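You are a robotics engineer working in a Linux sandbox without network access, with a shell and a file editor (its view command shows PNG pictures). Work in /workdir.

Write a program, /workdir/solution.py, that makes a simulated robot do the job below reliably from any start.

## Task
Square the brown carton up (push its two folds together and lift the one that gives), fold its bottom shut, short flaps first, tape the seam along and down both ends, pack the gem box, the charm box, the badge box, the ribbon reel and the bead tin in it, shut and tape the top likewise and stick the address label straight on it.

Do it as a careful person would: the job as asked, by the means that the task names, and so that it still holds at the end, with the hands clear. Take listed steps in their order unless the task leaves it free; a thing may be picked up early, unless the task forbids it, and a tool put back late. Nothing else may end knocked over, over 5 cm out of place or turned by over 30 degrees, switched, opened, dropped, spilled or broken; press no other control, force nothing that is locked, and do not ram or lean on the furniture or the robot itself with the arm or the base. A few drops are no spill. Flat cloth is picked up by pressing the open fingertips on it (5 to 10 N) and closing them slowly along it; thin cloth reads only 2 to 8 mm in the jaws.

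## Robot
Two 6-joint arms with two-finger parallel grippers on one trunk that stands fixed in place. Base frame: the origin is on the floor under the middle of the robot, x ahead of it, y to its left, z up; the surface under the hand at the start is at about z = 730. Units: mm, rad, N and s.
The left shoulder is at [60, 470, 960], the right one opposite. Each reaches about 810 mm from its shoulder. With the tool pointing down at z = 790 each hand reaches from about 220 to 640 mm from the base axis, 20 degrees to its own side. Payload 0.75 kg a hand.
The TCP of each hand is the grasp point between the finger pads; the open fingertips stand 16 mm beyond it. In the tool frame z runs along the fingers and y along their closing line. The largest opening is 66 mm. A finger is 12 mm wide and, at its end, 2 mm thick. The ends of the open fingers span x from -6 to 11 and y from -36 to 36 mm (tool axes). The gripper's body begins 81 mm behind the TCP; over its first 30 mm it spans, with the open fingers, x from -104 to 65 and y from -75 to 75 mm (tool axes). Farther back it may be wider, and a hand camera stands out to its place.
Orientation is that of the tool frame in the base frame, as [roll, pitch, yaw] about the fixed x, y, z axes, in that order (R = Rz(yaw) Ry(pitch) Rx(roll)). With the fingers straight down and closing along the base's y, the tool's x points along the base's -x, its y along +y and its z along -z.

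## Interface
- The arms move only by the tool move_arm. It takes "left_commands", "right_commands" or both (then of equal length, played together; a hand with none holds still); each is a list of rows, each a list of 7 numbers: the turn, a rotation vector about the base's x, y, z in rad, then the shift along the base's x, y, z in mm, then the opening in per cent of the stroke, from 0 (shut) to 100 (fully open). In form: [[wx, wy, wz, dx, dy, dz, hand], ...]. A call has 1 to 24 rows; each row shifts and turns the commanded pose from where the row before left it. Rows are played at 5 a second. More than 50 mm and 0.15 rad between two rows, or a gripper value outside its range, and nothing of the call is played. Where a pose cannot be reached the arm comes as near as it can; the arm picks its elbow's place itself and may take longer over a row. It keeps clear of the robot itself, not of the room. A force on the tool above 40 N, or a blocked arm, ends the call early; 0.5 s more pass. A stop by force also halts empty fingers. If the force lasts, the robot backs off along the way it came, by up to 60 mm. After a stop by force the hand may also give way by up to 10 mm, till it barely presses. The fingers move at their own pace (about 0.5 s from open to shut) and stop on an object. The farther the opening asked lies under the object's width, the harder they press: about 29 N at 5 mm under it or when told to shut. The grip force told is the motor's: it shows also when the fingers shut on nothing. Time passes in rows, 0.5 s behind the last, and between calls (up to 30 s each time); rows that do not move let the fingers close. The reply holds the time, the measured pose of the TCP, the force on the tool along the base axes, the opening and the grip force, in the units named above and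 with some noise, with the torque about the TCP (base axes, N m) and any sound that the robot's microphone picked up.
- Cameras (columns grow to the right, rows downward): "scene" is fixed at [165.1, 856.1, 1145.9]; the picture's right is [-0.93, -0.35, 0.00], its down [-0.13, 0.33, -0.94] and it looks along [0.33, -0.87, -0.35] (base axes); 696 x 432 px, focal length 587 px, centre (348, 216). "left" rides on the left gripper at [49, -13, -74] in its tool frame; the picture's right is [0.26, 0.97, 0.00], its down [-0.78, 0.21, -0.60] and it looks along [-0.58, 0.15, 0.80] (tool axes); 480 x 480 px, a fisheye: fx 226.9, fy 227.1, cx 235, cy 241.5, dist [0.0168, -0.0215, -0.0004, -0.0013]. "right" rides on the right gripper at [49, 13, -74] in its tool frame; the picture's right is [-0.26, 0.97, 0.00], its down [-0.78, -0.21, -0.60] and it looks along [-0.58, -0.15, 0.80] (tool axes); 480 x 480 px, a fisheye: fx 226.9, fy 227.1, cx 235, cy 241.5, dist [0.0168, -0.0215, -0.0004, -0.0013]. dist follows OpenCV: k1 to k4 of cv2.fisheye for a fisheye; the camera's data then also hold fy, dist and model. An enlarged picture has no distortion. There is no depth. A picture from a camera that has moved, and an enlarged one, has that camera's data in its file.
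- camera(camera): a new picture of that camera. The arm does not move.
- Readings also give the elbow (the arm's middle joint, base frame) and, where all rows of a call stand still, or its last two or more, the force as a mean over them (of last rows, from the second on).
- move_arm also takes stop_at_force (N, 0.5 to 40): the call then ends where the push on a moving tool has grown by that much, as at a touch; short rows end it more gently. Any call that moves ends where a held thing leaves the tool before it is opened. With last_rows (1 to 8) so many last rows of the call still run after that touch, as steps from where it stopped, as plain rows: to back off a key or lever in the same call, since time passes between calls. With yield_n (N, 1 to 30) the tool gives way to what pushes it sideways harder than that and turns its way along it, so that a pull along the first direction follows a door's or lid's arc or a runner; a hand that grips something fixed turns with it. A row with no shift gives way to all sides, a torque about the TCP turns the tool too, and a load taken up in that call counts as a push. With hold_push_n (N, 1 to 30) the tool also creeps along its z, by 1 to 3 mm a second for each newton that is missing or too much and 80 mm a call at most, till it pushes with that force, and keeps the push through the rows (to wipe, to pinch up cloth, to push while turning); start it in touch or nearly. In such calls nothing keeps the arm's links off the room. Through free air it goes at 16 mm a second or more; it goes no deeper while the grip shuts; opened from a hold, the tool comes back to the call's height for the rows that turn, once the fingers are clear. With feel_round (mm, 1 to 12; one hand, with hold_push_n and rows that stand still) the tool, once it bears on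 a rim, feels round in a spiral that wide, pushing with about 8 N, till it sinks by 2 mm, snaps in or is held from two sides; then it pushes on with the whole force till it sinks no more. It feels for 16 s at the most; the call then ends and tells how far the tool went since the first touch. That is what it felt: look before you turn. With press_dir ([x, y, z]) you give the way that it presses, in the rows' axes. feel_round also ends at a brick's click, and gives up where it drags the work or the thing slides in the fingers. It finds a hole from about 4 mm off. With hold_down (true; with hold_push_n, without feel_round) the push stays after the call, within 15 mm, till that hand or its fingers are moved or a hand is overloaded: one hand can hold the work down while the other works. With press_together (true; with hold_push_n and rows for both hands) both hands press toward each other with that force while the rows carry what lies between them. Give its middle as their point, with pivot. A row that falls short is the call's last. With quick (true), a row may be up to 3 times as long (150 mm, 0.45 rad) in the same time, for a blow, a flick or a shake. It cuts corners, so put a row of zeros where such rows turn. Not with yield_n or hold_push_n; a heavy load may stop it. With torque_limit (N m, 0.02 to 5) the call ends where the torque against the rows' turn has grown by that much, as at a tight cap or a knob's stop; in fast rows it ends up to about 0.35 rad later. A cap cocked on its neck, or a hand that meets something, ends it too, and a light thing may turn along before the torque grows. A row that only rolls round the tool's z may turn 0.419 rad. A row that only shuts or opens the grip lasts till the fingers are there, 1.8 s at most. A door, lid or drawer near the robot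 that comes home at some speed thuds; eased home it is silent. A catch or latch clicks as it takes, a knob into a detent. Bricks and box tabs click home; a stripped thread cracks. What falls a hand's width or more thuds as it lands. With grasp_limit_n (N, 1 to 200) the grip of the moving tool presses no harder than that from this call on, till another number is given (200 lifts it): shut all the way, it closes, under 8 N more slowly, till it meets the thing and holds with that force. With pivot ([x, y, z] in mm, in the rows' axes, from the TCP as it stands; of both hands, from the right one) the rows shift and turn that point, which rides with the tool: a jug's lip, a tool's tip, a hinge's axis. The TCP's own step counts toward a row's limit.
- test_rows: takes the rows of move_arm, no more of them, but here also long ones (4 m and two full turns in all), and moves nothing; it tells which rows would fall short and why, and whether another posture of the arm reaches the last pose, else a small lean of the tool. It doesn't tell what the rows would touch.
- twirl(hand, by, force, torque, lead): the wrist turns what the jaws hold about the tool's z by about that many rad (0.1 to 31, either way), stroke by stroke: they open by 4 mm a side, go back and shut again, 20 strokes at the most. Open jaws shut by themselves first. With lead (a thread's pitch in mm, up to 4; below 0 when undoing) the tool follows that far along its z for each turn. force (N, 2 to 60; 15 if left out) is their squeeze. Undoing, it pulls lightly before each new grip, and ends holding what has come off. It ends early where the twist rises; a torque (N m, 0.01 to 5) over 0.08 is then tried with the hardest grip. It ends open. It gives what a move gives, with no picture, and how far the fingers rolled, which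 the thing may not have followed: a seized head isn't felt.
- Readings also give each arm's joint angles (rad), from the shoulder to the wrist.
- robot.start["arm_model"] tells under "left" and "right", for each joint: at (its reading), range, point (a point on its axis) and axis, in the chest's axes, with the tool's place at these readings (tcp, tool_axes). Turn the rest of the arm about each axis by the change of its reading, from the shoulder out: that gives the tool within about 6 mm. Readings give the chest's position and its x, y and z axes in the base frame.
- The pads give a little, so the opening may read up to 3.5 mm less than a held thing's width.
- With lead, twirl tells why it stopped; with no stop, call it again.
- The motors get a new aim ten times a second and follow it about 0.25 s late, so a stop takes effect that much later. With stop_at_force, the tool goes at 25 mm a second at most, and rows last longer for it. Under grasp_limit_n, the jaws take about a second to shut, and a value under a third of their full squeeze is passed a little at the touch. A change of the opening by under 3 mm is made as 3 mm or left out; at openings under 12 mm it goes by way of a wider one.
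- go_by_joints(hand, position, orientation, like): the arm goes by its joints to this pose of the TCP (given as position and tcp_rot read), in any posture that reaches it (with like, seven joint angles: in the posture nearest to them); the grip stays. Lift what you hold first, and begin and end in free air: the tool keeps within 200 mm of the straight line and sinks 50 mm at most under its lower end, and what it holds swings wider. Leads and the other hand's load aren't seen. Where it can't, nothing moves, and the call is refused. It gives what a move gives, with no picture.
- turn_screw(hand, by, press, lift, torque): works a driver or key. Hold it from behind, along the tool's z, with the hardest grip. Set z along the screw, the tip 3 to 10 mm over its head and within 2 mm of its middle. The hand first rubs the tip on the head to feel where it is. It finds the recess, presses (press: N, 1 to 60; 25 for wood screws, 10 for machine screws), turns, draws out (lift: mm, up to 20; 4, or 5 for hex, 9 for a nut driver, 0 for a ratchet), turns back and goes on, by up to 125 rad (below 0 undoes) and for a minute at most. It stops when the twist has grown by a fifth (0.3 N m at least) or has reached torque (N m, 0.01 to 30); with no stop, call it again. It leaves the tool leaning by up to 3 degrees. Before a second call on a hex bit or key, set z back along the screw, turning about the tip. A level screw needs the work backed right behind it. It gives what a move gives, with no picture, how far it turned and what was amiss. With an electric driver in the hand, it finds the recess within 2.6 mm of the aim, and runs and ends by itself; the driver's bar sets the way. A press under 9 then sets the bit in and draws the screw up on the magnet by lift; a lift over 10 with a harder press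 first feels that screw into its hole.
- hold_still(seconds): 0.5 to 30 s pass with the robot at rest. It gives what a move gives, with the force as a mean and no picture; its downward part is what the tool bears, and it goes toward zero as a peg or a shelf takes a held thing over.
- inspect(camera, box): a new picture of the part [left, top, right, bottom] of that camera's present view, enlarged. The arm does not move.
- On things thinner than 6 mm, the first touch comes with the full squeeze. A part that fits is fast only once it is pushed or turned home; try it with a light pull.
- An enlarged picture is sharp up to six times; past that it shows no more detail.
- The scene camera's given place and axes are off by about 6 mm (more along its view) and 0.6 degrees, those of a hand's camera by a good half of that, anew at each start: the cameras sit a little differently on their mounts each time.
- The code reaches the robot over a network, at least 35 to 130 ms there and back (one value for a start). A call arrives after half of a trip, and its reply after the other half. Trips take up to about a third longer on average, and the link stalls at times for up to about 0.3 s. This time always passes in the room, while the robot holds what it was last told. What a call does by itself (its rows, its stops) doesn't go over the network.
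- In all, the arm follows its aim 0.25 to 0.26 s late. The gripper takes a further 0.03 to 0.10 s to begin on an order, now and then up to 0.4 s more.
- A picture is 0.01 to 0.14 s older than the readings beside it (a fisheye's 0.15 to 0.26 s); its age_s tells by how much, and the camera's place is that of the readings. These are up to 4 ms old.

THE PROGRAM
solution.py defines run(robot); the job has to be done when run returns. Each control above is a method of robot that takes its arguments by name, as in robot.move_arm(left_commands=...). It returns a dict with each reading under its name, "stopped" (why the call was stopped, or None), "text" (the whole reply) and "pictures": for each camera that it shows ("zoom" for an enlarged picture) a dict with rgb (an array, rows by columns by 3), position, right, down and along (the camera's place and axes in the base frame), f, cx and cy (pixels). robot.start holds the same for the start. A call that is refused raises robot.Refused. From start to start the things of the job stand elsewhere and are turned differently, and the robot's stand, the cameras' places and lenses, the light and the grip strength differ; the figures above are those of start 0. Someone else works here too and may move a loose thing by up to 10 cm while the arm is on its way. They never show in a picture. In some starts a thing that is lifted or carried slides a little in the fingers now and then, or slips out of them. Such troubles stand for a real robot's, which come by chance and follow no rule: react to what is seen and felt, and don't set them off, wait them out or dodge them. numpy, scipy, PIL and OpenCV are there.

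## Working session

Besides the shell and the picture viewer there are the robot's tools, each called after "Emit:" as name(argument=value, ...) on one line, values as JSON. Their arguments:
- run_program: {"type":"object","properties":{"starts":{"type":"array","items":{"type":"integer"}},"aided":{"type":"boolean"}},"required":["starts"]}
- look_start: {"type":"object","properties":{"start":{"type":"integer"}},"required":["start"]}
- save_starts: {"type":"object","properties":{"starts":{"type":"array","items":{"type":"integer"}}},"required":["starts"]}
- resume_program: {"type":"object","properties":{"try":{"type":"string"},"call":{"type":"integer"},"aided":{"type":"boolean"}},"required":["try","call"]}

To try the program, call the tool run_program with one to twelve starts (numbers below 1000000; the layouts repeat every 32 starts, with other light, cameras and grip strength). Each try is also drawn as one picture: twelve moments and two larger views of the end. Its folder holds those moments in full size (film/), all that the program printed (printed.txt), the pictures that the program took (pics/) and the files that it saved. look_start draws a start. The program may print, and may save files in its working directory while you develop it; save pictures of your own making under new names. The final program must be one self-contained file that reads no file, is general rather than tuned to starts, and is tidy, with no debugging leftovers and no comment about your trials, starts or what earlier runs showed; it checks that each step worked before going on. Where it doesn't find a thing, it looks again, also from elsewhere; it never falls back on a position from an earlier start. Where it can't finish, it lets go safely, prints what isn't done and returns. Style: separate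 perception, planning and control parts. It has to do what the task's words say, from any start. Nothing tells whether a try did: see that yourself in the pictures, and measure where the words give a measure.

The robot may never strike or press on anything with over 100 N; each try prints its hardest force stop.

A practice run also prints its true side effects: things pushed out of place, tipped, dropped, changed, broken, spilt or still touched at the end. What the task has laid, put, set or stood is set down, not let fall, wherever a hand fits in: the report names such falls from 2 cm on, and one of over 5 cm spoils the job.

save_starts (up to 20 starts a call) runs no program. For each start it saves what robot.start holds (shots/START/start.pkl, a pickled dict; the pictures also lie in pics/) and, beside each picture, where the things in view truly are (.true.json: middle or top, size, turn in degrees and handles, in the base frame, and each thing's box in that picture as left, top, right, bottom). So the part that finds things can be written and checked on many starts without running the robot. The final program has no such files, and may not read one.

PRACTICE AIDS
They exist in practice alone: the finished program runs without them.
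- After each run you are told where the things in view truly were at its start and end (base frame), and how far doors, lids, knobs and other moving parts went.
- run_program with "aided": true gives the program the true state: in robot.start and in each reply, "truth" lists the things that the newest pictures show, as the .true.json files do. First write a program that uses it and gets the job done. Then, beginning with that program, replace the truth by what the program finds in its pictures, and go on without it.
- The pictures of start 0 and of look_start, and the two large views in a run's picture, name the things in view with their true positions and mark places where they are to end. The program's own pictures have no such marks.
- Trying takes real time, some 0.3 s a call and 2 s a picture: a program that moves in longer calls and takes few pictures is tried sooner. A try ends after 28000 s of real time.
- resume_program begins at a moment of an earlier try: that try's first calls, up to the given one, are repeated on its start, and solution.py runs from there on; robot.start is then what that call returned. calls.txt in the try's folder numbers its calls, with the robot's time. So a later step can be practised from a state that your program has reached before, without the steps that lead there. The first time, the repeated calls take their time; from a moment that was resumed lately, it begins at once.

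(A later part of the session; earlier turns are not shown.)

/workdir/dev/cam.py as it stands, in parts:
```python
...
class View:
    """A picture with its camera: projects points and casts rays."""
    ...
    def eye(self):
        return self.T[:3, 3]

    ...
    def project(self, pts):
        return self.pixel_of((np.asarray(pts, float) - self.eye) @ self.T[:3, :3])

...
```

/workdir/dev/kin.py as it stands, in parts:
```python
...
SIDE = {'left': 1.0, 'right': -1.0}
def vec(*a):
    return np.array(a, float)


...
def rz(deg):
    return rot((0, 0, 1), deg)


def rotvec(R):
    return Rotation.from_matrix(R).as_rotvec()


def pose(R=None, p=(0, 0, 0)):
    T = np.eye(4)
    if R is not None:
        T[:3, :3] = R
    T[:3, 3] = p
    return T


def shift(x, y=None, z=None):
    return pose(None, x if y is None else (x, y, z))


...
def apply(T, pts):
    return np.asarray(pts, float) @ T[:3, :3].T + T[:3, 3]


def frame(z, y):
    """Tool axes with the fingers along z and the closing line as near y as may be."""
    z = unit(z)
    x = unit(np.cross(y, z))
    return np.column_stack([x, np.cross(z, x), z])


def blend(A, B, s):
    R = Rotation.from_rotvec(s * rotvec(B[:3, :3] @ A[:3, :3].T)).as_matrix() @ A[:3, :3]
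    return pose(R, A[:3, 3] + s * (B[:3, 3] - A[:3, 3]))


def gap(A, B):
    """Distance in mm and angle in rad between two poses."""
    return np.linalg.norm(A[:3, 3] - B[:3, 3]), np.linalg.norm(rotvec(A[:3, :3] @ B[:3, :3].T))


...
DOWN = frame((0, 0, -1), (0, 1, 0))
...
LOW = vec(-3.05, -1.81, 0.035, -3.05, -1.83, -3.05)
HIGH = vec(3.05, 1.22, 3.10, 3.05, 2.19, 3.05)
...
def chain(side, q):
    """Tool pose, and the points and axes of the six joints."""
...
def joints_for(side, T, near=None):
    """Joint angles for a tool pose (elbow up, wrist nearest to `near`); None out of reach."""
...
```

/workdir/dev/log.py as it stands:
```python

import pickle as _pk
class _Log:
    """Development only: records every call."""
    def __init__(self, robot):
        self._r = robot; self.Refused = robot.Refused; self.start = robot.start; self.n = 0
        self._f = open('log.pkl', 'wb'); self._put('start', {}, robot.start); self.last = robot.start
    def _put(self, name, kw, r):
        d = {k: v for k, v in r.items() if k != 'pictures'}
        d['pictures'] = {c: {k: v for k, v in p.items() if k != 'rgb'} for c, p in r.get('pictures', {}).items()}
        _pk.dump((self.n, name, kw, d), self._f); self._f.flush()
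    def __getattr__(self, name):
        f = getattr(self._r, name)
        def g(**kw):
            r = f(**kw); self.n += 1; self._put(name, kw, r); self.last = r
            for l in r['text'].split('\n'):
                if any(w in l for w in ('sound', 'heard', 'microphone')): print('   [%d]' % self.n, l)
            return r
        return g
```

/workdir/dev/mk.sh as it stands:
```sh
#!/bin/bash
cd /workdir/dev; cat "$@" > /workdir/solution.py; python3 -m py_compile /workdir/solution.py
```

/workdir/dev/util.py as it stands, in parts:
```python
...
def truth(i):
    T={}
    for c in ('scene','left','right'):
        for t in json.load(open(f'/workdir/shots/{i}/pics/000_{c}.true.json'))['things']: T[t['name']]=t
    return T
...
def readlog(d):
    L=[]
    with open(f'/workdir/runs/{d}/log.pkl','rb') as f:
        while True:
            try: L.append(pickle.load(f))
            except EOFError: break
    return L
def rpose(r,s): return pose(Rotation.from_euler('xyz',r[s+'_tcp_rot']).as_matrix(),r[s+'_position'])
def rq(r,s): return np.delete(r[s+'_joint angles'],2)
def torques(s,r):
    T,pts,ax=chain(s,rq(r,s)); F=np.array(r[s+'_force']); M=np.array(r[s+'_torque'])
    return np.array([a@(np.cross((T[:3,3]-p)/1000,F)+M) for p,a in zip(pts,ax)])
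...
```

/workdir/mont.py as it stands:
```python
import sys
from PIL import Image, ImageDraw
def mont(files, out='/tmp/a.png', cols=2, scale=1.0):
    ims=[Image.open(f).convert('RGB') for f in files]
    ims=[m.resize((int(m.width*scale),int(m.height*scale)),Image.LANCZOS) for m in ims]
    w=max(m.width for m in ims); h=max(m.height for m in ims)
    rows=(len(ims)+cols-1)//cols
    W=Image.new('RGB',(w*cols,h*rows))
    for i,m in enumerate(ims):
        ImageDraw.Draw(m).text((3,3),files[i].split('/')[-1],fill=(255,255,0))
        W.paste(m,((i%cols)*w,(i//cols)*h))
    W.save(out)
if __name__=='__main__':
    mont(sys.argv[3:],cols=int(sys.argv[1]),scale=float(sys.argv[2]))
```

```bash
cd /workdir/dev; cat > ctl0.py <<'E'

class Rig:
    def __init__(self, robot):
        self.robot = robot
        self.r = robot.start
        self.off = {s: np.zeros(6) for s in SIDE}
        self.mount = {s: np.eye(4) for s in SIDE}
        self.cmd = {s: self.read(s) for s in SIDE}
        self.qc = {s: self.q(s) for s in SIDE}
        self.aim = {s: self.q(s) for s in SIDE}
        self.bias = {s: np.zeros(6) for s in SIDE}
        self.way = {s: np.zeros(6) for s in SIDE}
        self.grip = {s: min(100.0, self.r[s + '_width'] / 0.66) for s in SIDE}
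        self.play_ = vec(4, 8, 8, 10, 10, 10) * 1e-3

    def read(self, s):
        return pose(Rotation.from_euler('xyz', self.r[s + '_tcp_rot']).as_matrix(), self.r[s + '_position'])

    def q(self, s):
        told = np.delete(self.r[s + '_joint angles'], 2)
        q = joints_for(s, self.read(s), told)
        return told if q is None or np.abs(q - told).max() > 0.03 else q

    def at(self, s):
        return chain(s, self.q(s) + self.off[s])[0]

    def goal(self, s):
        return chain(s, self.aim[s] + self.off[s])[0]

    def width(self, s):
        return self.r[s + '_width']

    def force(self, s):
        return np.array(self.r[s + '_force'])

    def send(self, Q, **opts):
        """Q: side -> list of commanded joint angles, one for each row"""
        total = len(next(iter(Q.values())))
        for a in range(0, total, 24):
            args, P = {}, {}
            for s in Q:
                P[s] = [self.cmd[s]] + [chain(s, q)[0] for q in Q[s][a:a + 24]]
                args[s + '_commands'] = [[*map(float, rotvec(B[:3, :3] @ A[:3, :3].T)), *map(float, B[:3, 3] - A[:3, 3]), float(self.grip[s])]
                                         for A, B in zip(P[s], P[s][1:])]
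            self.r = r = self.robot.move_arm(**args, **opts)
            for s in Q:
                self.cmd[s] = P[s][-1]; self.qc[s] = Q[s][a:a + 24][-1]
            if r['stopped'] or 'out of reach' in r['text']:
                print('STOP', r['stopped'], [l for l in r['text'].split('\n') if 'reach' in l])
                for s in Q:
                    pts = np.array([T[:3, 3] for T in P[s]]); m = self.read(s)[:3, 3]
                    c = [blend(A, B, t) for A, B in zip(P[s], P[s][1:]) for t in np.linspace(0, 1, 21)]
                    self.cmd[s] = min(c, key=lambda T: np.dot(gap(T, self.read(s)), (1, 30)))
                    self.qc[s] = joints_for(s, self.cmd[s], self.q(s)); self.aim[s] = self.q(s)
                    self.way[s][:] = 0
                return False
        return True

    def move(self, left=None, right=None, grip=None, step=35.0, turn=0.11, **opts):
        self.grip.update(grip or {})
        paths = {s: p if isinstance(p, list) else [p] for s, p in (('left', left), ('right', right)) if p is not None}
        dense = {s: [self.goal(s)] for s in paths}
        for k in range(len(next(iter(paths.values())))):
            n = max(max(d / step, a / turn) for d, a in (gap(dense[s][-1], paths[s][k]) for s in paths))
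            n = max(1, math.ceil(n))
            for s in paths:
                A = dense[s][-1]
                dense[s] += [blend(A, paths[s][k], (i + 1) / n) for i in range(n)]
        Q = {}
        for s in paths:
            q = self.aim[s]; Q[s] = []
            for T in dense[s][1:]:
                nq = joints_for(s, T, q + self.off[s])
                if nq is None: raise RuntimeError('out of reach %s %s' % (s, T[:3, 3]))
                nq = nq - self.off[s]
                if (nq < LOW).any() or (nq > HIGH).any() or np.abs(nq - q).max() > 1.0: print('LIMIT', s, np.round(q, 2), np.round(nq, 2))
                self.way[s] = np.clip(self.way[s] + (nq - q) / 0.002, -1, 1)
                q = nq
                Q[s].append(q + self.bias[s] + self.way[s] * self.play_)
            self.aim[s] = q
        return self.send(Q, **opts)

    def settle(self, *sides, tol=1.0, tries=3):
        for _ in range(tries):
            Q = {}
            for s in sides:
                d, a = gap(self.at(s), self.goal(s))
                if d > tol or a > 0.012 * tol:
                    e = self.aim[s] - self.q(s)
                    self.bias[s] = self.qc[s] - self.q(s) - self.way[s] * self.play_
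                    self.way[s] = np.where(np.abs(e) > 0.001, np.sign(e), self.way[s])
                    Q[s] = [self.aim[s] + self.bias[s] + self.way[s] * self.play_] * 2
            if not Q: break
            self.send(Q)

    def hand(self, **grip):
        self.grip.update(grip)
        self.send({s: [self.qc[s]] * 3 for s in grip})
E
cat >> log.py <<'E'

np.set_printoptions(precision=1, suppress=True, linewidth=200)
_OFF = {1: ([-1.5, 0.2, 0.3, 5.5, -0.8, 1.8], [0.5, 1.3, -0.6, -3.0, 1.2, 0.1])}
def _keep(g, name, extra=None):
    d = {k: v for k, v in g.__dict__.items() if k not in ('robot', 'r')}
    _pk.dump((d, extra, g.robot.n), open('state_%s.pkl' % name, 'wb')); print('KEPT', name, 'after own call', g.robot.n, 't', g.r['t'])
def _load(g, run, name):
    d, extra, n = _pk.load(open('/workdir/runs/%s/state_%s.pkl' % (run, name), 'rb')); g.__dict__.update(d); return extra
def _truth(g, cam='scene', show=True, only=('carton',)):
    r = g.robot.camera(camera=cam)
    T = {t['name']: t for t in r.get('truth', [])}
    if show:
        out = []
        for n, t in T.items():
            if not any(o in n for o in only) or 'inside' in n: continue
            if 'now' in t: out.append('%s=%.0f' % (''.join(w[0] for w in n.split()[2:]).upper(), t['now']))
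            else: out.append('%s %s yaw %s tilt %s;' % (n, np.array(t.get('centre', t.get('top'))), t.get('yaw'), t.get('tilt')))
        print('  truth[%d]:' % g.robot.n, ' '.join(out))
    return T
def _st(g, tag, *sides):
    for s in sides or SIDE:
        print('%s[%d] %s' % (tag, g.robot.n, s[0]), g.at(s)[:3, 3], 'err', g.at(s)[:3, 3] - g.goal(s)[:3, 3], '%.1fdeg' % math.degrees(gap(g.at(s), g.goal(s))[1]), 'F', g.force(s), 'w', g.width(s))
def _zoom(g, centre, radius, cam='scene'):
    p = g.robot.start['pictures'].get('scene') if cam == 'scene' else None
    if p is None and cam == 'scene':
        if not hasattr(g.robot, 'scene_'): pass
        p = g.robot.__dict__.get('scene_') or g.robot.camera(camera='scene')['pictures']['scene']; g.robot.__dict__['scene_'] = p
    v = View(p); c = v.project(np.array(centre, float)); h = radius * v.f[0] / np.linalg.norm(v.eye - centre); w = h * 696 / 432
    box = [max(0, int(c[0] - w)), max(0, int(c[1] - h)), min(696, int(c[0] + w)), min(432, int(c[1] + h))]
    return g.robot.inspect(camera='scene', box=box)
def _start(robot, n=1):
    g = Rig(_Log(robot))
    for s, o in zip(SIDE, _OFF[n]): g.off[s] = np.radians(o)
    return g
E
cat > e1.py <<'E'

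def run(robot):
    g=_start(robot)
    g.play_[:]=0
    for P in ((vec(400,300,950),vec(400,-300,950)),(vec(380,130,850),vec(330,-200,850))):
        g.move(pose(DOWN,P[0]),pose(DOWN,P[1]))
        q0={s:g.qc[s].copy() for s in SIDE}
        for sg in (1,-1,1,-1):
            d=sg*vec(1,1,-1,1,1,1)*0.04
            g.send({s:list(np.linspace(g.qc[s],q0[s]+d,6)[1:]) for s in SIDE})
            print(sg,[np.round((g.qc[s]-g.q(s))*1000) for s in SIDE])
        g.send({s:list(np.linspace(g.qc[s],q0[s],3)[1:]) for s in SIDE})
    g.play_=vec(4,8,8,10,10,10)*1e-3
    g.move(pose(DOWN,(420,250,950)),pose(DOWN,(400,-300,950)))
    # hand seen from the scene camera
    for k,R in enumerate((rz(-20)@DOWN,rz(70)@DOWN)):
        g.move(left=pose(R,(480,330,830)),grip={'left':100*k})
        _zoom(g,(480,330,930),130)
    g.move(left=pose(DOWN,(420,300,950)))
    g.move(right=pose(DOWN,(520,-300,900)))
    r=g.robot.camera(camera='right')
    r=g.robot.inspect(camera='right',box=[170,60,350,240])
    g.move(right=pose(DOWN,(640,-295,815)))
    r=g.robot.camera(camera='right')
    r=g.robot.inspect(camera='right',box=[170,60,350,240])
    g.move(right=pose(DOWN,(640,-295,900)))
E
./mk.sh kin.py cam.py ctl0.py log.py e1.py
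```

```text
(no output)
```

Emit:
run_program(starts=[1], aided=true)

```text
start 1: the program crashed; ended at 31 s after 21 calls; force stops 0; side effects: none; picture: runs/007_start1/film.png
truly, at the start (base frame, mm): brown carton middle [460.0, 80.0, 732.0], turned -90.0 degrees; gem box middle [380.0, 421.0, 744.0], turned -55.0 degrees; brown carton inside top [420.0, 80.0, 808.0], turned -90.0 degrees; charm box middle [486.0, 463.0, 745.0], turned 130.0 degrees; badge box middle [359.0, 238.0, 742.0], turned -20.0 degrees; ribbon reel middle [455.0, 284.0, 744.0], turned 162.0 degrees; bead tin middle [622.0, 427.0, 743.0], turned 68.0 degrees; address label middle [515.0, -440.0, 805.0], turned -90.0 degrees; brown carton back bottom flap middle [376.0, -70.0, 741.0], turned to 0.0 degrees (shut 90.0, open 0.0); brown carton back wall middle [460.0, -70.0, 741.0], turned to 178.0 degrees (shut 90.0, open 0.0); brown carton front bottom flap middle [376.0, 80.0, 732.0], turned to 0.0 degrees (shut 90.0, open 0.0); brown carton left bottom flap middle [380.0, 115.0, 738.0], turned to 0.0 degrees (shut 90.0, open 0.0); brown carton left wall middle [460.0, 115.0, 738.0], turned to 2.0 degrees (shut 90.0, open 0.0); brown carton back top flap middle [544.0, -70.0, 741.0], turned to 0.0 degrees (shut 90.0, open 0.0); brown carton front top flap middle [544.0, 80.0, 732.0], turned to 0.0 degrees (shut 90.0, open 0.0); brown carton left top flap middle [540.0, 115.0, 738.0], turned to 0.0 degrees (shut 90.0, open 0.0)
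truly, at the end (base frame, mm): brown carton middle [460.0, 80.0, 732.0], turned -90.0 degrees; gem box middle [380.0, 421.0, 744.0], turned -55.0 degrees; brown carton inside top [420.0, 80.0, 808.0], turned -90.0 degrees; charm box middle [486.0, 463.0, 745.0], turned 130.0 degrees; badge box middle [359.0, 238.0, 742.0], turned -20.0 degrees; ribbon reel middle [455.0, 284.0, 744.0], turned 162.0 degrees; bead tin middle [622.0, 427.0, 743.0], turned 68.0 degrees; address label middle [515.0, -440.0, 805.0], turned -90.0 degrees; red tape gun middle [499.0, -281.0, 759.0], turned 2.0 degrees; label feeder middle [541.0, -440.0, 767.0], turned -90.0 degrees; brown carton right top flap middle [540.0, -105.0, 734.0], turned to -0.0 degrees (shut 90.0, open 0.0); brown carton right wall middle [460.0, -105.0, 734.0], turned to 2.0 degrees (shut 90.0, open 0.0); brown carton back top flap middle [544.0, -70.0, 741.0], turned to 0.0 degrees (shut 90.0, open 0.0); brown carton back wall middle [460.0, -70.0, 741.0], turned to 178.0 degrees (shut 90.0, open 0.0); brown carton left bottom flap middle [380.0, 115.0, 738.0], turned to 0.0 degrees (shut 90.0, open 0.0); brown carton right bottom flap middle [380.0, -105.0, 734.0], turned to -0.0 degrees (shut 90.0, open 0.0)
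truly, parts that move: brown carton back bottom flap turns from 90 (shut) to 0 (open) degrees: 0 at the start, 0 to 0 on the way, 0 at the end; brown carton back wall turns from 90 (shut) to 0 (open) degrees: 178 at the start, 178 to 178 on the way, 178 at the end; brown carton front bottom flap turns from 90 (shut) to 0 (open) degrees: 0 at the start, 0 to 0 on the way, 0 at the end; brown carton left bottom flap turns from 90 (shut) to 0 (open) degrees: 0 at the start, 0 to 0 on the way, 0 at the end; brown carton left wall turns from 90 (shut) to 0 (open) degrees: 2 at the start, 2 to 2 on the way, 2 at the end; brown carton back top flap turns from 90 (shut) to 0 (open) degrees: 0 at the start, 0 to 0 on the way, 0 at the end; brown carton front top flap turns from 90 (shut) to 0 (open) degrees: 0 at the start, 0 to 0 on the way, 0 at the end; brown carton left top flap turns from 90 (shut) to 0 (open) degrees: 0 at the start, 0 to 0 on the way, 0 at the end
1 [array([  3.,  13., -19.,   4.,   9.,   6.]), array([ 15.,  23., -10., -14.,  -8.,  16.])]
-1 [array([  1., -10.,   5.,  -7.,  -6.,   5.]), array([  4.,   3.,   7., -20., -16.,   8.])]
1 [array([  2.,  13., -20.,   4.,  11.,   9.]), array([ 12.,  23., -14.,  -9.,  -3.,  12.])]
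-1 [array([-4., -7.,  3., -2., -2., -5.]), array([  2.,  -0.,  10., -17., -18.,   6.])]
1 [array([  4.,   9., -21.,  12.,   4.,   2.]), array([  5.,  31., -23.,   2.,  -3.,  -1.])]
-1 [array([ -3., -17.,  -2.,   2.,   0.,  -6.]), array([  1.,  15., -10., -10.,  -8.,   4.])]
1 [array([  3.,  13., -29.,   9.,  11.,   6.]), array([  5.,  35., -26.,   4.,  -3.,   2.])]
-1 [array([ -2., -17.,  -3.,  -2.,  -3.,  -4.]), array([  1.,  12., -12., -11.,   0.,   6.])]
Traceback (most recent call last):
  File "solution.py", line 370, in run
    g.move(right=pose(DOWN,(640,-295,815)))
    ~~~~~~^^^^^^^^^^^^^^^^^^^^^^^^^^^^^^^^^
  File "solution.py", line 270, in move
    if nq is None: raise RuntimeError('out of reach %s %s' % (s, T[:3, 3]))
                   ^^^^^^^^^^^^^^^^^^^^^^^^^^^^^^^^^^^^^^^^^^^^^^^^^^^^^^^^
RuntimeError: out of reach right [ 640. -295.  815.]
```

```bash
cd /workdir; python3 mont.py 2 1 runs/007_start1/pics/0[12]*.png
```

```text
(no output)
```

View /tmp/a.png

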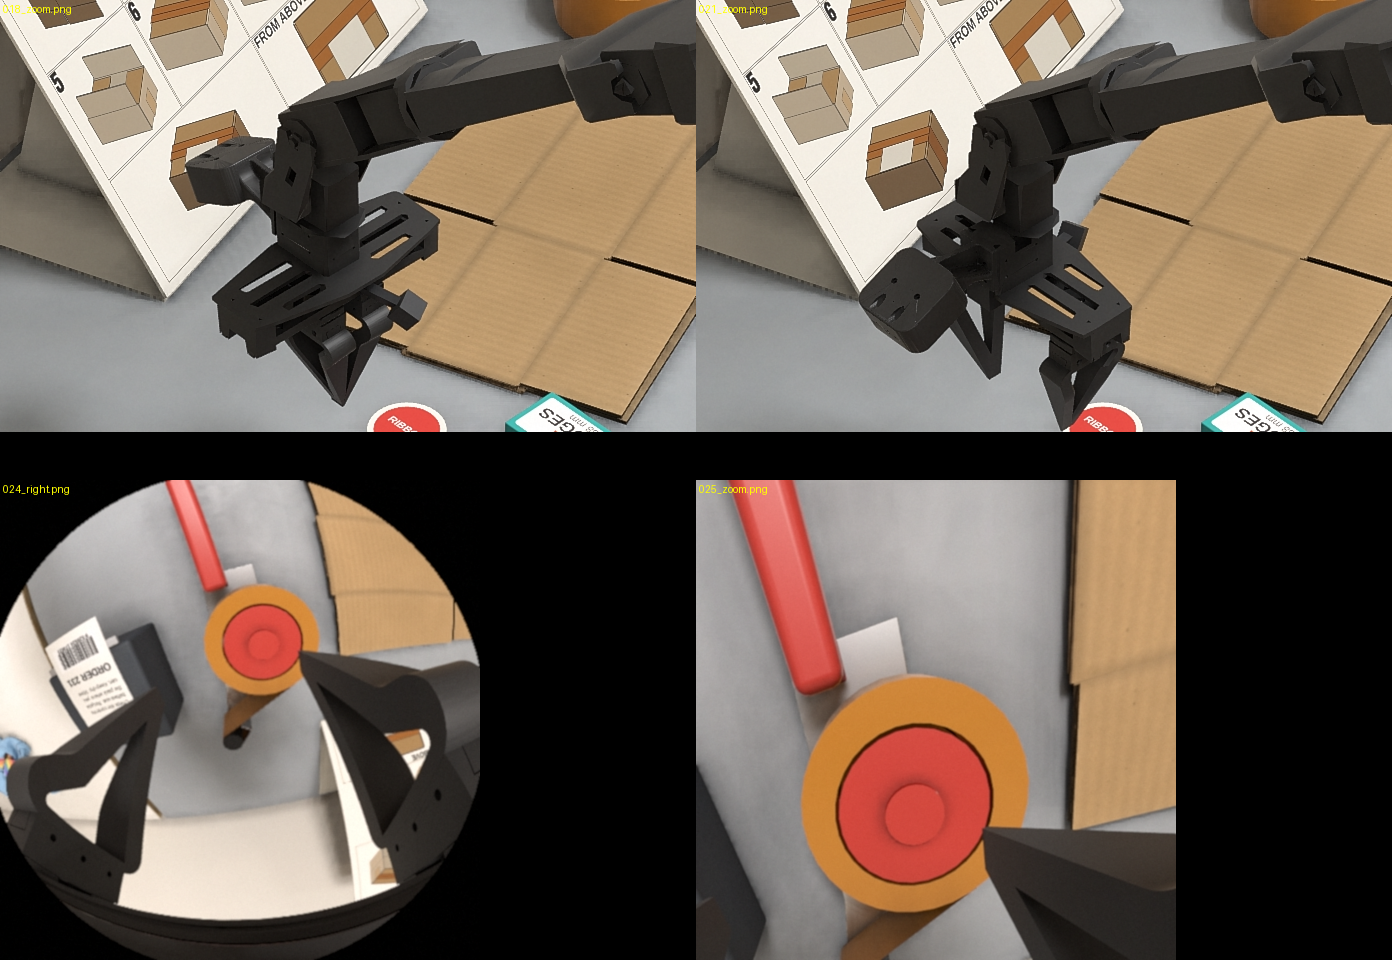

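```bash
cd /workdir/dev; sed -i 's/self.play_ = vec(4, 8, 8, 10, 10, 10)/self.play_ = vec(3.5, 11, 10, 5, 5, 4)/' ctl0.py; cat > e2.py <<'E'

def tipat(R,tip,local=(0,0,16)): return pose(R,np.array(tip)-R@np.array(local))
def run(robot):
    g=_start(robot)
    s,c=math.sin,math.cos; rad=math.radians
    RL=frame((0,-s(rad(35)),-c(rad(35))),(-1,0,0)); RR=frame((0,s(rad(15)),-c(rad(15))),(1,0,0))
    L=lambda y,z: tipat(RL,(460,y,z),(-6,0,16)); R=lambda y,z: tipat(RR,(460,y,z),(-6,0,16))
    g.move(L(208,830),R(-202,830),grip={'left':60,'right':60})
    g.move(L(208,750),R(-202,750)); g.settle('left','right'); _st(g,'above')
    g.move(left=L(208,715),step=4,stop_at_force=6); _st(g,'touchL','left'); print(apply(g.at('left'),(-6,0,16)))
    g.move(right=R(-202,715),step=4,stop_at_force=6); _st(g,'touchR','right'); print(apply(g.at('right'),(-6,0,16)))
    zl=apply(g.at('left'),(-6,0,16))[2]+1; zr=apply(g.at('right'),(-6,0,16))[2]+1
    g.move(L(208,zl),R(-202,zr)); g.settle('left','right'); _st(g,'down')
    _zoom(g,(460,50,780),200)
    g.move(L(196,zl),R(-190,zr),step=4); _st(g,'in'); _truth(g)
    for a0,a1 in ((2,15),(15,45),(45,75),(75,92)):
        A=np.linspace(a0,a1,8)[1:]
        g.move([L(196,zl)]*7,[R(-190+150*(1-c(rad(a))),zr+150*s(rad(a))-5) for a in A]); _st(g,'arc%d'%a1); _truth(g)
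        _zoom(g,(460,50,780),200)
    _keep(g,'squared')
    g.move(right=shift(0,-60,20)@g.goal('right')); _truth(g)
    g.robot.hold_still(seconds=10); _truth(g)
    _zoom(g,(460,50,780),200)
E
./mk.sh kin.py cam.py ctl0.py log.py e2.py
```

```text
(no output)
```

Emit:
run_program(starts=[1], aided=true)

```text
start 1: the program ran to its end; ended at 38 s after 31 calls; force stops 0; side effects: none; picture: runs/008_start1/film.png
truly, at the start (base frame, mm): brown carton middle [460.0, 80.0, 732.0], turned -90.0 degrees; gem box middle [380.0, 421.0, 744.0], turned -55.0 degrees; brown carton inside top [420.0, 80.0, 808.0], turned -90.0 degrees; charm box middle [486.0, 463.0, 745.0], turned 130.0 degrees; badge box middle [359.0, 238.0, 742.0], turned -20.0 degrees; ribbon reel middle [455.0, 284.0, 744.0], turned 162.0 degrees; bead tin middle [622.0, 427.0, 743.0], turned 68.0 degrees; address label middle [515.0, -440.0, 805.0], turned -90.0 degrees; brown carton back bottom flap middle [376.0, -70.0, 741.0], turned to 0.0 degrees (shut 90.0, open 0.0); brown carton back wall middle [460.0, -70.0, 741.0], turned to 178.0 degrees (shut 90.0, open 0.0); brown carton front bottom flap middle [376.0, 80.0, 732.0], turned to 0.0 degrees (shut 90.0, open 0.0); brown carton left bottom flap middle [380.0, 115.0, 738.0], turned to 0.0 degrees (shut 90.0, open 0.0); brown carton left wall middle [460.0, 115.0, 738.0], turned to 2.0 degrees (shut 90.0, open 0.0); brown carton back top flap middle [544.0, -70.0, 741.0], turned to 0.0 degrees (shut 90.0, open 0.0); brown carton front top flap middle [544.0, 80.0, 732.0], turned to 0.0 degrees (shut 90.0, open 0.0); brown carton left top flap middle [540.0, 115.0, 738.0], turned to 0.0 degrees (shut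 90.0, open 0.0)
truly, at the end (base frame, mm): brown carton middle [459.0, 88.0, 732.0], turned -89.0 degrees; gem box middle [380.0, 421.0, 744.0], turned -55.0 degrees; brown carton inside top [419.0, 87.0, 808.0], turned -89.0 degrees; charm box middle [486.0, 463.0, 745.0], turned 130.0 degrees; badge box middle [359.0, 238.0, 742.0], turned -20.0 degrees; ribbon reel middle [455.0, 284.0, 744.0], turned 162.0 degrees; bead tin middle [622.0, 427.0, 743.0], turned 68.0 degrees; address label middle [515.0, -440.0, 805.0], turned -90.0 degrees; brown carton left wall middle [458.0, 123.0, 738.0], turned to 2.0 degrees (shut 90.0, open 0.0); brown carton left top flap middle [538.0, 124.0, 738.0], turned to 0.0 degrees (shut 90.0, open 0.0); brown carton left bottom flap middle [378.0, 122.0, 738.0], turned to 0.0 degrees (shut 90.0, open 0.0); brown carton front top flap middle [543.0, 89.0, 732.0], turned to 0.0 degrees (shut 90.0, open 0.0); brown carton front bottom flap middle [375.0, 87.0, 732.0], turned to 0.0 degrees (shut 90.0, open 0.0); brown carton back wall middle [461.0, -62.0, 741.0], turned to 178.0 degrees (shut 90.0, open 0.0); brown carton back top flap middle [545.0, -61.0, 741.0], turned to 0.0 degrees (shut 90.0, open 0.0); brown carton back bottom flap middle [377.0, -63.0, 741.0], turned to 0.0 degrees (shut 90.0, open 0.0)
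truly, parts that move: brown carton back bottom flap turns from 90 (shut) to 0 (open) degrees: 0 at the start, 0 to 0 on the way, 0 at the end; brown carton back wall turns from 90 (shut) to 0 (open) degrees: 178 at the start, 178 to 178 on the way, 178 at the end; brown carton front bottom flap turns from 90 (shut) to 0 (open) degrees: 0 at the start, 0 to 0 on the way, 0 at the end; brown carton left bottom flap turns from 90 (shut) to 0 (open) degrees: 0 at the start, 0 to 0 on the way, 0 at the end; brown carton left wall turns from 90 (shut) to 0 (open) degrees: 2 at the start, 2 to 2 on the way, 2 at the end; brown carton back top flap turns from 90 (shut) to 0 (open) degrees: 0 at the start, 0 to 0 on the way, 0 at the end; brown carton front top flap turns from 90 (shut) to 0 (open) degrees: 0 at the start, 0 to 0 on the way, 0 at the end; brown carton left top flap turns from 90 (shut) to 0 (open) degrees: 0 at the start, 0 to 0 on the way, 0 at the end
4.2  0.8 -0.9] 0.6deg F [ 8.7 -4.3 -7.3] w 40.0
above[5] r [ 462.4 -201.3  769.1] err [ 2.4 -0.9  2.1] 0.6deg F [-4.6 -2.6  3.8] w 40.0
STOP stopped in row 3 (left hand): the force on the tool changed by as much as was asked; the commanded pose now lies on the row's line, as far along as the tool got []
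touchL[6] l [455.2 214.2 760.4] err [0. 0. 0.] 0.0deg F [ 2.4 -0.3 -5.4] w 40.0
[454.9 210.  743.9]
STOP stopped in row 9 (right hand): the force on the tool changed by as much as was asked; the commanded pose now lies on the row's line, as far along as the tool got []
touchR[7] r [ 466.4 -197.6  742.6] err [0. 0. 0.] 0.0deg F [ 5.2  3.5 -2.8] w 40.0
[ 466.9 -199.2  725.6]
down[11] l [460.2 212.2 763.1] err [ 0.2 -0.   1.3] 0.3deg F [-7.2  2.1  2.2] w 40.0
down[11] r [ 464.5 -199.   745.6] err [4.5 1.4 1.9] 0.6deg F [-6.9 -3.9  3.4] w 40.0
in[13] l [462.5 200.7 763.2] err [2.5 0.4 1.4] 0.4deg F [-7.7  3.4  4.7] w 40.0
in[13] r [ 463.5 -191.1  744.2] err [ 3.5 -2.7  0.6] 0.6deg F [-9.5 -6.1  3.5] w 40.0
  truth[14]: brown carton [459.  88. 732.] yaw -89.0 tilt 0; LW=2 LTF=0 LBF=0 BW=178 FTF=0 BTF=0 BBF=0
arc15[15] l [463.  200.4 763.3] err [3.  0.2 1.5] 0.4deg F [-7.4  4.3  4.3] w 40.0
arc15[15] r [ 463.3 -185.3  776.8] err [ 3.3 -2.1 -0.7] 0.6deg F [ 0.6 -1.3 -6.7] w 40.0
  truth[16]: brown carton [459.  88. 732.] yaw -89.0 tilt 0; LW=2 LTF=0 LBF=0 BW=178 FTF=0 BTF=0 BBF=0
arc45[18] l [463.2 200.4 763. ] err [3.2 0.1 1.2] 0.4deg F [-6.4  3.3  2.9] w 40.0
arc45[18] r [ 464.2 -144.7  844. ] err [ 4.2 -0.2 -0.7] 0.9deg F [-0.3 -1.2 -4.4] w 40.0
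  truth[19]: brown carton [459.  88. 732.] yaw -89.0 tilt 0; LW=2 LTF=0 LBF=0 BW=178 FTF=0 FBF=0 BTF=0 BBF=0
arc75[21] l [463.4 200.2 763. ] err [ 3.4 -0.1  1.2] 0.4deg F [-5.4  3.1  3.9] w 40.0
arc75[21] r [463.  -79.  881.3] err [ 3.  -1.8 -2.2] 1.2deg F [-11.9  -9.4  -0.3] w 40.0
  truth[22]: brown carton [459.  88. 732.] yaw -89.0 tilt 0; LW=2 LTF=0 LBF=0 FTF=0 BW=178 FBF=0 BTF=0 BBF=0
arc92[24] l [463.5 200.  763. ] err [ 3.5 -0.3  1.2] 0.4deg F [-5.   3.2  3.3] w 40.0
arc92[24] r [463.7 -36.7 885.3] err [ 3.7 -3.6 -3.3] 1.3deg F [-13.2 -12.4  -1.5] w 40.0
  truth[25]: brown carton [459.  88. 732.] yaw -89.0 tilt 0; LW=2 LTF=0 LBF=0 FTF=0 FBF=0 BW=178 BTF=0 BBF=0
KEPT squared after own call 26 t 26.1
  truth[28]: brown carton [459.  88. 732.] yaw -89.0 tilt 0; LW=2 LTF=0 LBF=0 FTF=0 FBF=0 BW=178 BTF=0 BBF=0
  truth[30]: brown carton [459.  88. 732.] yaw -89.0 tilt 0; LW=2 LTF=0 LBF=0 FTF=0 FBF=0 BW=178 BTF=0 BBF=0
```

```bash
cd /workdir; cat > last.sh <<'E'
#!/bin/bash
# montage of the zoom pictures of the newest run: cols scale [pattern]
d=$(ls -dt /workdir/runs/*/ | head -1); echo $d
python3 /workdir/mont.py $1 $2 $(ls $d/pics/*${3:-zoom}*.png | sort -V | tail -${4:-12})
E
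chmod +x last.sh; ./last.sh 3 0.7; head -12 $(ls -dt runs/*/ | head -1)printed.txt
```

```text
/workdir/runs/008_start1/
above[5] l [455.8 213.1 765.7] err [-4.2  0.8 -0.9] 0.6deg F [ 8.7 -4.3 -7.3] w 40.0
above[5] r [ 462.4 -201.3  769.1] err [ 2.4 -0.9  2.1] 0.6deg F [-4.6 -2.6  3.8] w 40.0
STOP stopped in row 3 (left hand): the force on the tool changed by as much as was asked; the commanded pose now lies on the row's line, as far along as the tool got []
touchL[6] l [455.2 214.2 760.4] err [0. 0. 0.] 0.0deg F [ 2.4 -0.3 -5.4] w 40.0
[454.9 210.  743.9]
STOP stopped in row 9 (right hand): the force on the tool changed by as much as was asked; the commanded pose now lies on the row's line, as far along as the tool got []
touchR[7] r [ 466.4 -197.6  742.6] err [0. 0. 0.] 0.0deg F [ 5.2  3.5 -2.8] w 40.0
[ 466.9 -199.2  725.6]
down[11] l [460.2 212.2 763.1] err [ 0.2 -0.   1.3] 0.3deg F [-7.2  2.1  2.2] w 40.0
down[11] r [ 464.5 -199.   745.6] err [4.5 1.4 1.9] 0.6deg F [-6.9 -3.9  3.4] w 40.0
in[13] l [462.5 200.7 763.2] err [2.5 0.4 1.4] 0.4deg F [-7.7  3.4  4.7] w 40.0
in[13] r [ 463.5 -191.1  744.2] err [ 3.5 -2.7  0.6] 0.6deg F [-9.5 -6.1  3.5] w 40.0
```

View /tmp/a.png

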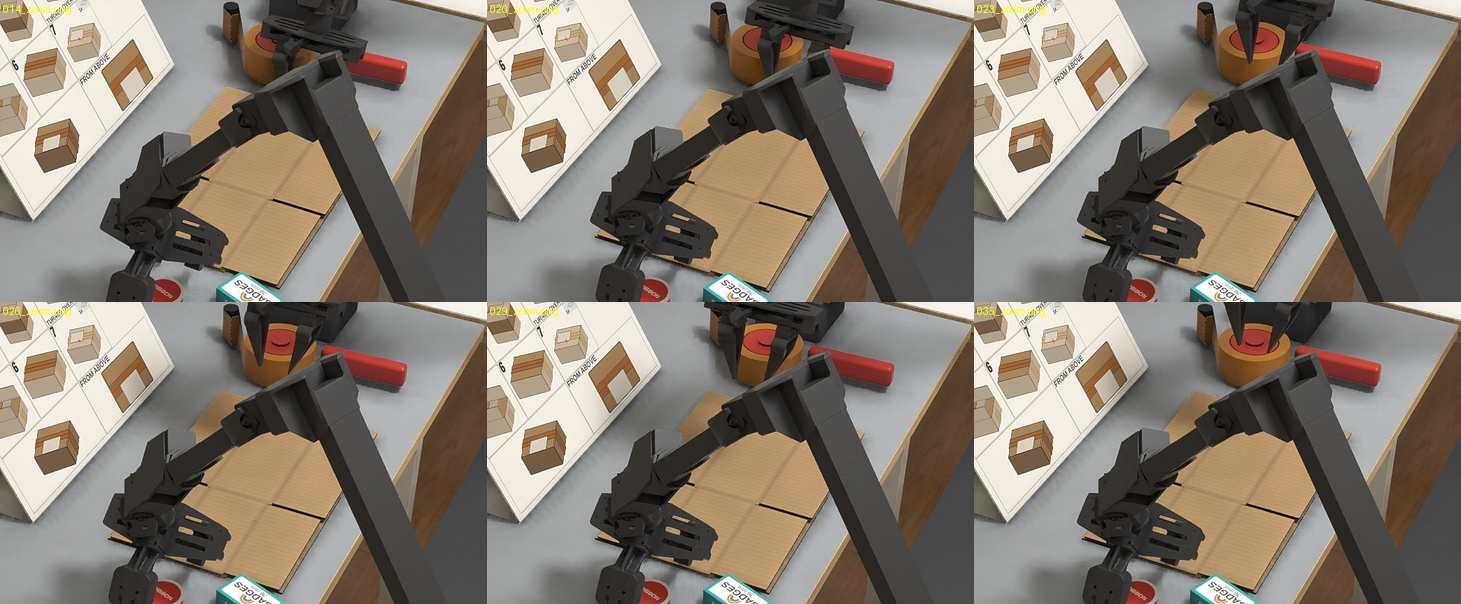

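```bash
cd /workdir/dev; cat > t5.py <<'E'
from util import *
np.set_printoptions(precision=0,suppress=True,linewidth=200)
L=readlog(sys.argv[1])
for s in sys.argv[4:] or SIDE:
    cmd=rpose(L[0][3],s); pq=joints_for(s,cmd); pc=pq
    for n,name,kw,r in L[1:int(sys.argv[3])]:
        if name=='move_arm' and s+'_commands' in kw:
            for w in kw[s+'_commands']:
                cmd=pose(Rotation.from_rotvec(w[:3]).as_matrix()@cmd[:3,:3],cmd[:3,3]+w[3:6])
            q=joints_for(s,rpose(r,s),rq(r,s)); c=joints_for(s,cmd,q)
            if n>=int(sys.argv[2]): print(n,s[0],'dcmd',(c-pc)*1000,'dq',(q-pq)*1000,'cmd-q',(c-q)*1000,'tau',(torques(s,r)*100)[:3])
            pq=q;pc=c
E
python3 t5.py 008_start1 1 6; python3 t5.py 007_start1 1 9 right
```

```text
1 l dcmd [ -26.  451.  176.  716. -672.  950.] dq [ -21.  442.  170.  672. -669.  982.] cmd-q [ -5.   9.   6.  44.  -2. -33.] tau [ -64. -150. -126.]
2 l dcmd [   0.  183.  -11.  150. -123. -219.] dq [   2.  175.   13.  149. -131. -198.] cmd-q [ -7.  17. -18.  45.   6. -54.] tau [ 53.   3. 251.]
3 l dcmd [-17.   6.  -8.  40.  21. -50.] dq [-10.   7.  -9.  46.  17. -55.] cmd-q [-14.  15. -17.  39.  10. -49.] tau [121. -40. 233.]
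4 l dcmd [ -1. -24.   1. -16. -16.  13.] dq [ -1.   0.  -1.  -8. -14.  -2.] cmd-q [-14.  -8. -15.  30.   7. -33.] tau [  4. 230.  35.]
5 l dcmd [-0. -2. 22. 12. 18.  7.] dq [ 1. -6. 16.  8.  7.  8.] cmd-q [-15.  -4.  -9.  35.  17. -34.] tau [ -50.  120. -243.]
1 r dcmd [-512. -272. 1061.  344. -938.  921.] dq [-496. -294. 1056.  297. -918.  960.] cmd-q [-16.  22.   5.  47. -20. -40.] tau [  10. -141.  -84.]
2 r dcmd [   0.  156.   35.   54. -183.  -88.] dq [  -2.  152.   50.   61. -196.  -81.] cmd-q [-13.  27.  -9.  40.  -6. -47.] tau [  47. -157. -137.]
3 r dcmd [-10.  16. -39.  35.  -1. -43.] dq [ -8.  16. -27.  25.   1. -27.] cmd-q [-15.  27. -21.  51.  -9. -63.] tau [103.  21. 286.]
4 r dcmd [ -1.  -0.  28.  11.  -3. -16.] dq [ -1.  -0.  22.  21. -11. -31.] cmd-q [-15.  27. -15.  41.  -0. -48.] tau [  59. -213. -167.]
5 r dcmd [ -0.   0. -34. -20.  19.  23.] dq [ -1.   1. -27. -28.  23.  26.] cmd-q [-14.  26. -21.  49.  -5. -51.] tau [ 25. -82. 112.]
1 r dcmd [-544. -661. 1233.   51. -629. -528.] dq [-551. -663. 1220.   64. -608. -536.] cmd-q [  7.   2.  13. -12. -21.   7.] tau [ -12.   12. -254.]
2 r dcmd [ 40.  40. -40.  40.  40.  40.] dq [ 32.  19. -17.  42.  27.  31.] cmd-q [ 15.  23. -10. -14.  -8.  16.] tau [  2.  89. 323.]
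3 r dcmd [-80. -80.  80. -80. -80. -80.] dq [-69. -60.  62. -74. -73. -72.] cmd-q [  4.   3.   7. -20. -16.   8.] tau [  33.   -2. -295.]
4 r dcmd [ 80.  80. -80.  80.  80.  80.] dq [ 72.  59. -59.  68.  68.  76.] cmd-q [ 12.  23. -14.  -9.  -3.  12.] tau [ 15. 109. 327.]
5 r dcmd [-80. -80.  80. -80. -80. -80.] dq [-70. -56.  57. -71. -65. -74.] cmd-q [  2.  -0.  10. -17. -18.   6.] tau [  31.  -13. -306.]
6 r dcmd [ 40.  40. -40.  40.  40.  40.] dq [ 30.  13. -12.  34.  23.  31.] cmd-q [ 12.  26. -19. -12.  -1.  14.] tau [-12.  74. 330.]
7 r dcmd [ 322.  161.  146.   -0. -307.  322.] dq [ 329.  154.  137.   -5. -300.  325.] cmd-q [  6.  32. -10.  -7.  -8.  11.] tau [ -64. -169. -156.]
8 r dcmd [ 40.  40. -40.  40.  40.  40.] dq [ 40.  41. -27.  32.  35.  52.] cmd-q [  5.  31. -23.   2.  -3.  -1.] tau [ 21.  28. 251.]
```

```bash
cd /workdir/dev; cat >> ctl0.py <<'E'

    def fly(self, s, T, like=None):
        q = joints_for(s, T, self.aim[s] + self.off[s] if like is None else like) - self.off[s]
        C = chain(s, q)[0]
        self.r = self.robot.go_by_joints(hand=s, position=[*map(float, C[:3, 3])], orientation=[*map(float, Rotation.from_matrix(C[:3, :3]).as_euler('xyz'))], like=[*map(float, np.insert(q, 2, 0))])
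        self.way[s] = np.sign(q - self.aim[s]); self.cmd[s] = C; self.qc[s] = q; self.aim[s] = q.copy(); self.bias[s] = np.zeros(6)
        return self.r
E
cat > e2.py <<'E'

def tipat(R,tip,local=(0,0,16)): return pose(R,np.array(tip)-R@np.array(local))
def run(robot):
    g=_start(robot)
    s,c=math.sin,math.cos; rad=math.radians
    RL=frame((0,-s(rad(35)),-c(rad(35))),(-1,0,0)); RR=frame((0,s(rad(15)),-c(rad(15))),(1,0,0))
    L=lambda y,z: tipat(RL,(460,y,z),(-6,0,16)); R=lambda y,z: tipat(RR,(460,y,z),(-6,0,16))
    print(g.fly('left',L(208,860))['text'][-400:]); g.fly('right',R(-202,860))
    def jq(tag): print(tag,[np.round((g.qc[s]-g.q(s))*1000) for s in SIDE],[g.way[s] for s in SIDE])
    jq('fly'); _st(g,'fly')
    g.move(L(208,750),R(-202,750),grip={'left':60,'right':60}); jq('mv'); _st(g,'above')
    for i in range(3): g.settle('left','right',tries=1); jq('set'); _st(g,'above')
    g.move(L(208,720),R(-202,720),step=10); _st(g,'touch'); print([apply(g.at(s),(-6,0,16)) for s in SIDE])
    zl=apply(g.at('left'),(-6,0,16))[2]+1; zr=apply(g.at('right'),(-6,0,16))[2]+1
    g.move(L(208,zl),R(-202,zr)); _st(g,'down')
    g.move(L(192,zl),R(-190,zr),step=4); _st(g,'in'); _truth(g)
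    for a0,a1 in ((2,15),(15,45),(45,75),(75,92)):
        A=np.linspace(a0,a1,8)[1:]
        g.move([L(192,zl)]*7,[R(-186+150*(1-c(rad(a))),zr+150*s(rad(a))-5) for a in A]); _st(g,'arc%d'%a1); _truth(g)
        _zoom(g,(460,50,780),200)
    _keep(g,'squared')
    g.move(right=shift(0,-60,20)@g.goal('right')); _truth(g)
    g.robot.hold_still(seconds=10); _truth(g)
    _zoom(g,(460,50,780),200)
E
./mk.sh kin.py cam.py ctl0.py log.py e2.py
```

```text
(no output)
```

Emit:
run_program(starts=[1], aided=true)

```text
start 1: the program crashed; ended at 22 s after 23 calls; force stops 0; side effects: oc carton left is still touched; picture: runs/009_start1/film.png
truly, at the start (base frame, mm): brown carton middle [460.0, 80.0, 732.0], turned -90.0 degrees; gem box middle [380.0, 421.0, 744.0], turned -55.0 degrees; brown carton inside top [420.0, 80.0, 808.0], turned -90.0 degrees; charm box middle [486.0, 463.0, 745.0], turned 130.0 degrees; badge box middle [359.0, 238.0, 742.0], turned -20.0 degrees; ribbon reel middle [455.0, 284.0, 744.0], turned 162.0 degrees; bead tin middle [622.0, 427.0, 743.0], turned 68.0 degrees; address label middle [515.0, -440.0, 805.0], turned -90.0 degrees; brown carton back bottom flap middle [376.0, -70.0, 741.0], turned to 0.0 degrees (shut 90.0, open 0.0); brown carton back wall middle [460.0, -70.0, 741.0], turned to 178.0 degrees (shut 90.0, open 0.0); brown carton front bottom flap middle [376.0, 80.0, 732.0], turned to 0.0 degrees (shut 90.0, open 0.0); brown carton left bottom flap middle [380.0, 115.0, 738.0], turned to 0.0 degrees (shut 90.0, open 0.0); brown carton left wall middle [460.0, 115.0, 738.0], turned to 2.0 degrees (shut 90.0, open 0.0); brown carton back top flap middle [544.0, -70.0, 741.0], turned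 to 0.0 degrees (shut 90.0, open 0.0); brown carton front top flap middle [544.0, 80.0, 732.0], turned to 0.0 degrees (shut 90.0, open 0.0); brown carton left top flap middle [540.0, 115.0, 738.0], turned to 0.0 degrees (shut 90.0, open 0.0)
truly, at the end (base frame, mm): brown carton middle [486.0, 104.0, 732.0], turned -84.0 degrees; gem box middle [380.0, 421.0, 744.0], turned -55.0 degrees; brown carton inside top [447.0, 100.0, 808.0], turned -84.0 degrees; charm box middle [486.0, 463.0, 745.0], turned 130.0 degrees; badge box middle [359.0, 239.0, 742.0], turned -19.0 degrees; ribbon reel middle [457.0, 292.0, 744.0], turned 162.0 degrees; bead tin middle [622.0, 427.0, 743.0], turned 68.0 degrees; address label middle [515.0, -440.0, 805.0], turned -90.0 degrees; brown carton left wall middle [483.0, 139.0, 738.0], turned to 2.0 degrees (shut 90.0, open 0.0); brown carton left top flap middle [562.0, 147.0, 738.0], turned to 0.2 degrees (shut 90.0, open 0.0); brown carton left bottom flap middle [403.0, 131.0, 738.0], turned to 0.2 degrees (shut 90.0, open 0.0); brown carton front top flap middle [569.0, 112.0, 732.0], turned to 0.0 degrees (shut 90.0, open 0.0); brown carton front bottom flap middle [403.0, 96.0, 732.0], turned to -0.0 degrees (shut 90.0, open 0.0); brown carton back wall middle [501.0, -45.0, 741.0], turned to 178.0 degrees (shut 90.0, open 0.0); brown carton back top flap middle [584.0, -37.0, 741.0], turned to 0.5 degrees (shut 90.0, open 0.0); brown carton back bottom flap middle [417.0, -53.0, 741.0], turned to 0.5 degrees (shut 90.0, open 0.0)
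truly, parts that move: brown carton back bottom flap turns from 90 (shut) to 0 (open) degrees: 0 at the start, 0 to 0.5 on the way, 0.5 at the end; brown carton back wall turns from 90 (shut) to 0 (open) degrees: 178 at the start, 178 to 178 on the way, 178 at the end; brown carton front bottom flap turns from 90 (shut) to 0 (open) degrees: 0 at the start, 0 to 0 on the way, -0 at the end; brown carton left bottom flap turns from 90 (shut) to 0 (open) degrees: 0 at the start, 0 to 0.2 on the way, 0.2 at the end; brown carton left wall turns from 90 (shut) to 0 (open) degrees: 2 at the start, 2 to 2.1 on the way, 2 at the end; brown carton back top flap turns from 90 (shut) to 0 (open) degrees: 0 at the start, 0 to 0.5 on the way, 0.5 at the end; brown carton front top flap turns from 90 (shut) to 0 (open) degrees: 0 at the start, 0 to 0 on the way, 0 at the end; brown carton left top flap turns from 90 (shut) to 0 (open) degrees: 0 at the start, 0 to 0.2 on the way, 0.2 at the end
ton [460.  84. 732.] yaw -90.0 tilt 0; LW=2 LTF=0 BW=178 LBF=0 FTF=0 BTF=0 BBF=0
arc15[11] l [466.5 201.9 743.2] err [6.5 5.7 2. ] 0.8deg F [-7.9  7.1  6.5] w 40.3
arc15[11] r [ 468.  -192.7  774.6] err [  8.  -13.4  -2.8] 1.4deg F [ 0.  -6.2 -6.3] w 40.0
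  truth[12]: brown carton [461.  84. 740.] yaw -89.0 tilt 4; LW=2 LTF=0 LBF=0 BW=178 FTF=0 BTF=0 FBF=0
arc45[14] l [470.1 207.5 743. ] err [10.1 11.2  1.8] 1.0deg F [-6.4  9.7  6.8] w 40.5
arc45[14] r [ 483.7 -174.3  845.1] err [ 23.7 -33.8   0.5] 3.1deg F [  0.  -13.7  -1.5] w 40.0
  truth[15]: brown carton [468.  93. 761.] yaw -88.0 tilt 16; LW=2 LTF=0 LBF=0 BW=178 FTF=0 BTF=0 FBF=0
STOP stopped in row 7 (right hand): the arm was blocked (hand on something outside); the commanded pose is now the measured one []
arc75[17] l [481.2 224.9 743.1] err [0. 0. 0.] 0.0deg F [-0.9  2.2  1.8] w 39.6
arc75[17] r [ 514.3 -144.2  886.6] err [0. 0. 0.] 0.0deg F [8.2 3.6 1.3] w 40.0
  truth[18]: brown carton [485. 114. 773.] yaw -84.0 tilt 22; LW=2 LTF=0 LBF=0 BW=178 FTF=0 FBF=0 BTF=0 BBF=0
STOP None ['right hand out of reach, approached as far as the arm can: row 8 (row 8: the arm is stretched; short by 4.0 mm and 0.0 rad)']
arc92[20] l [474.5 225.7 740.4] err [0. 0. 0.] 0.0deg F [ 0.9 -0.4  1.5] w 40.1
arc92[20] r [510.  -45.4 920.9] err [0. 0. 0.] 0.0deg F [-5.2 -5.   0.7] w 40.0
  truth[21]: brown carton [486. 104. 732.] yaw -84.0 tilt 0; LW=2 LTF=0 LBF=0 FTF=0 FBF=-0 BW=178 BTF=0 BBF=0
KEPT squared after own call 22 t 21.6
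Traceback (most recent call last):
  File "solution.py", line 376, in run
    g.move(right=shift(0,-60,20)@g.goal('right')); _truth(g)
    ~~~~~~^^^^^^^^^^^^^^^^^^^^^^^^^^^^^^^^^^^^^^^
  File "solution.py", line 277, in move
    return self.send(Q, **opts)
           ~~~~~~~~~^^^^^^^^^^^
  File "solution.py", line 241, in send
    self.r = r = self.robot.move_arm(**args, **opts)
                 ~~~~~~~~~~~~~~~~~~~^^^^^^^^^^^^^^^^
  File "solution.py", line 316, in g
    r = f(**kw); self.n += 1; self._put(name, kw, r); self.last = r
Refused: row 1 steps farther than a row can; nothing moved
```

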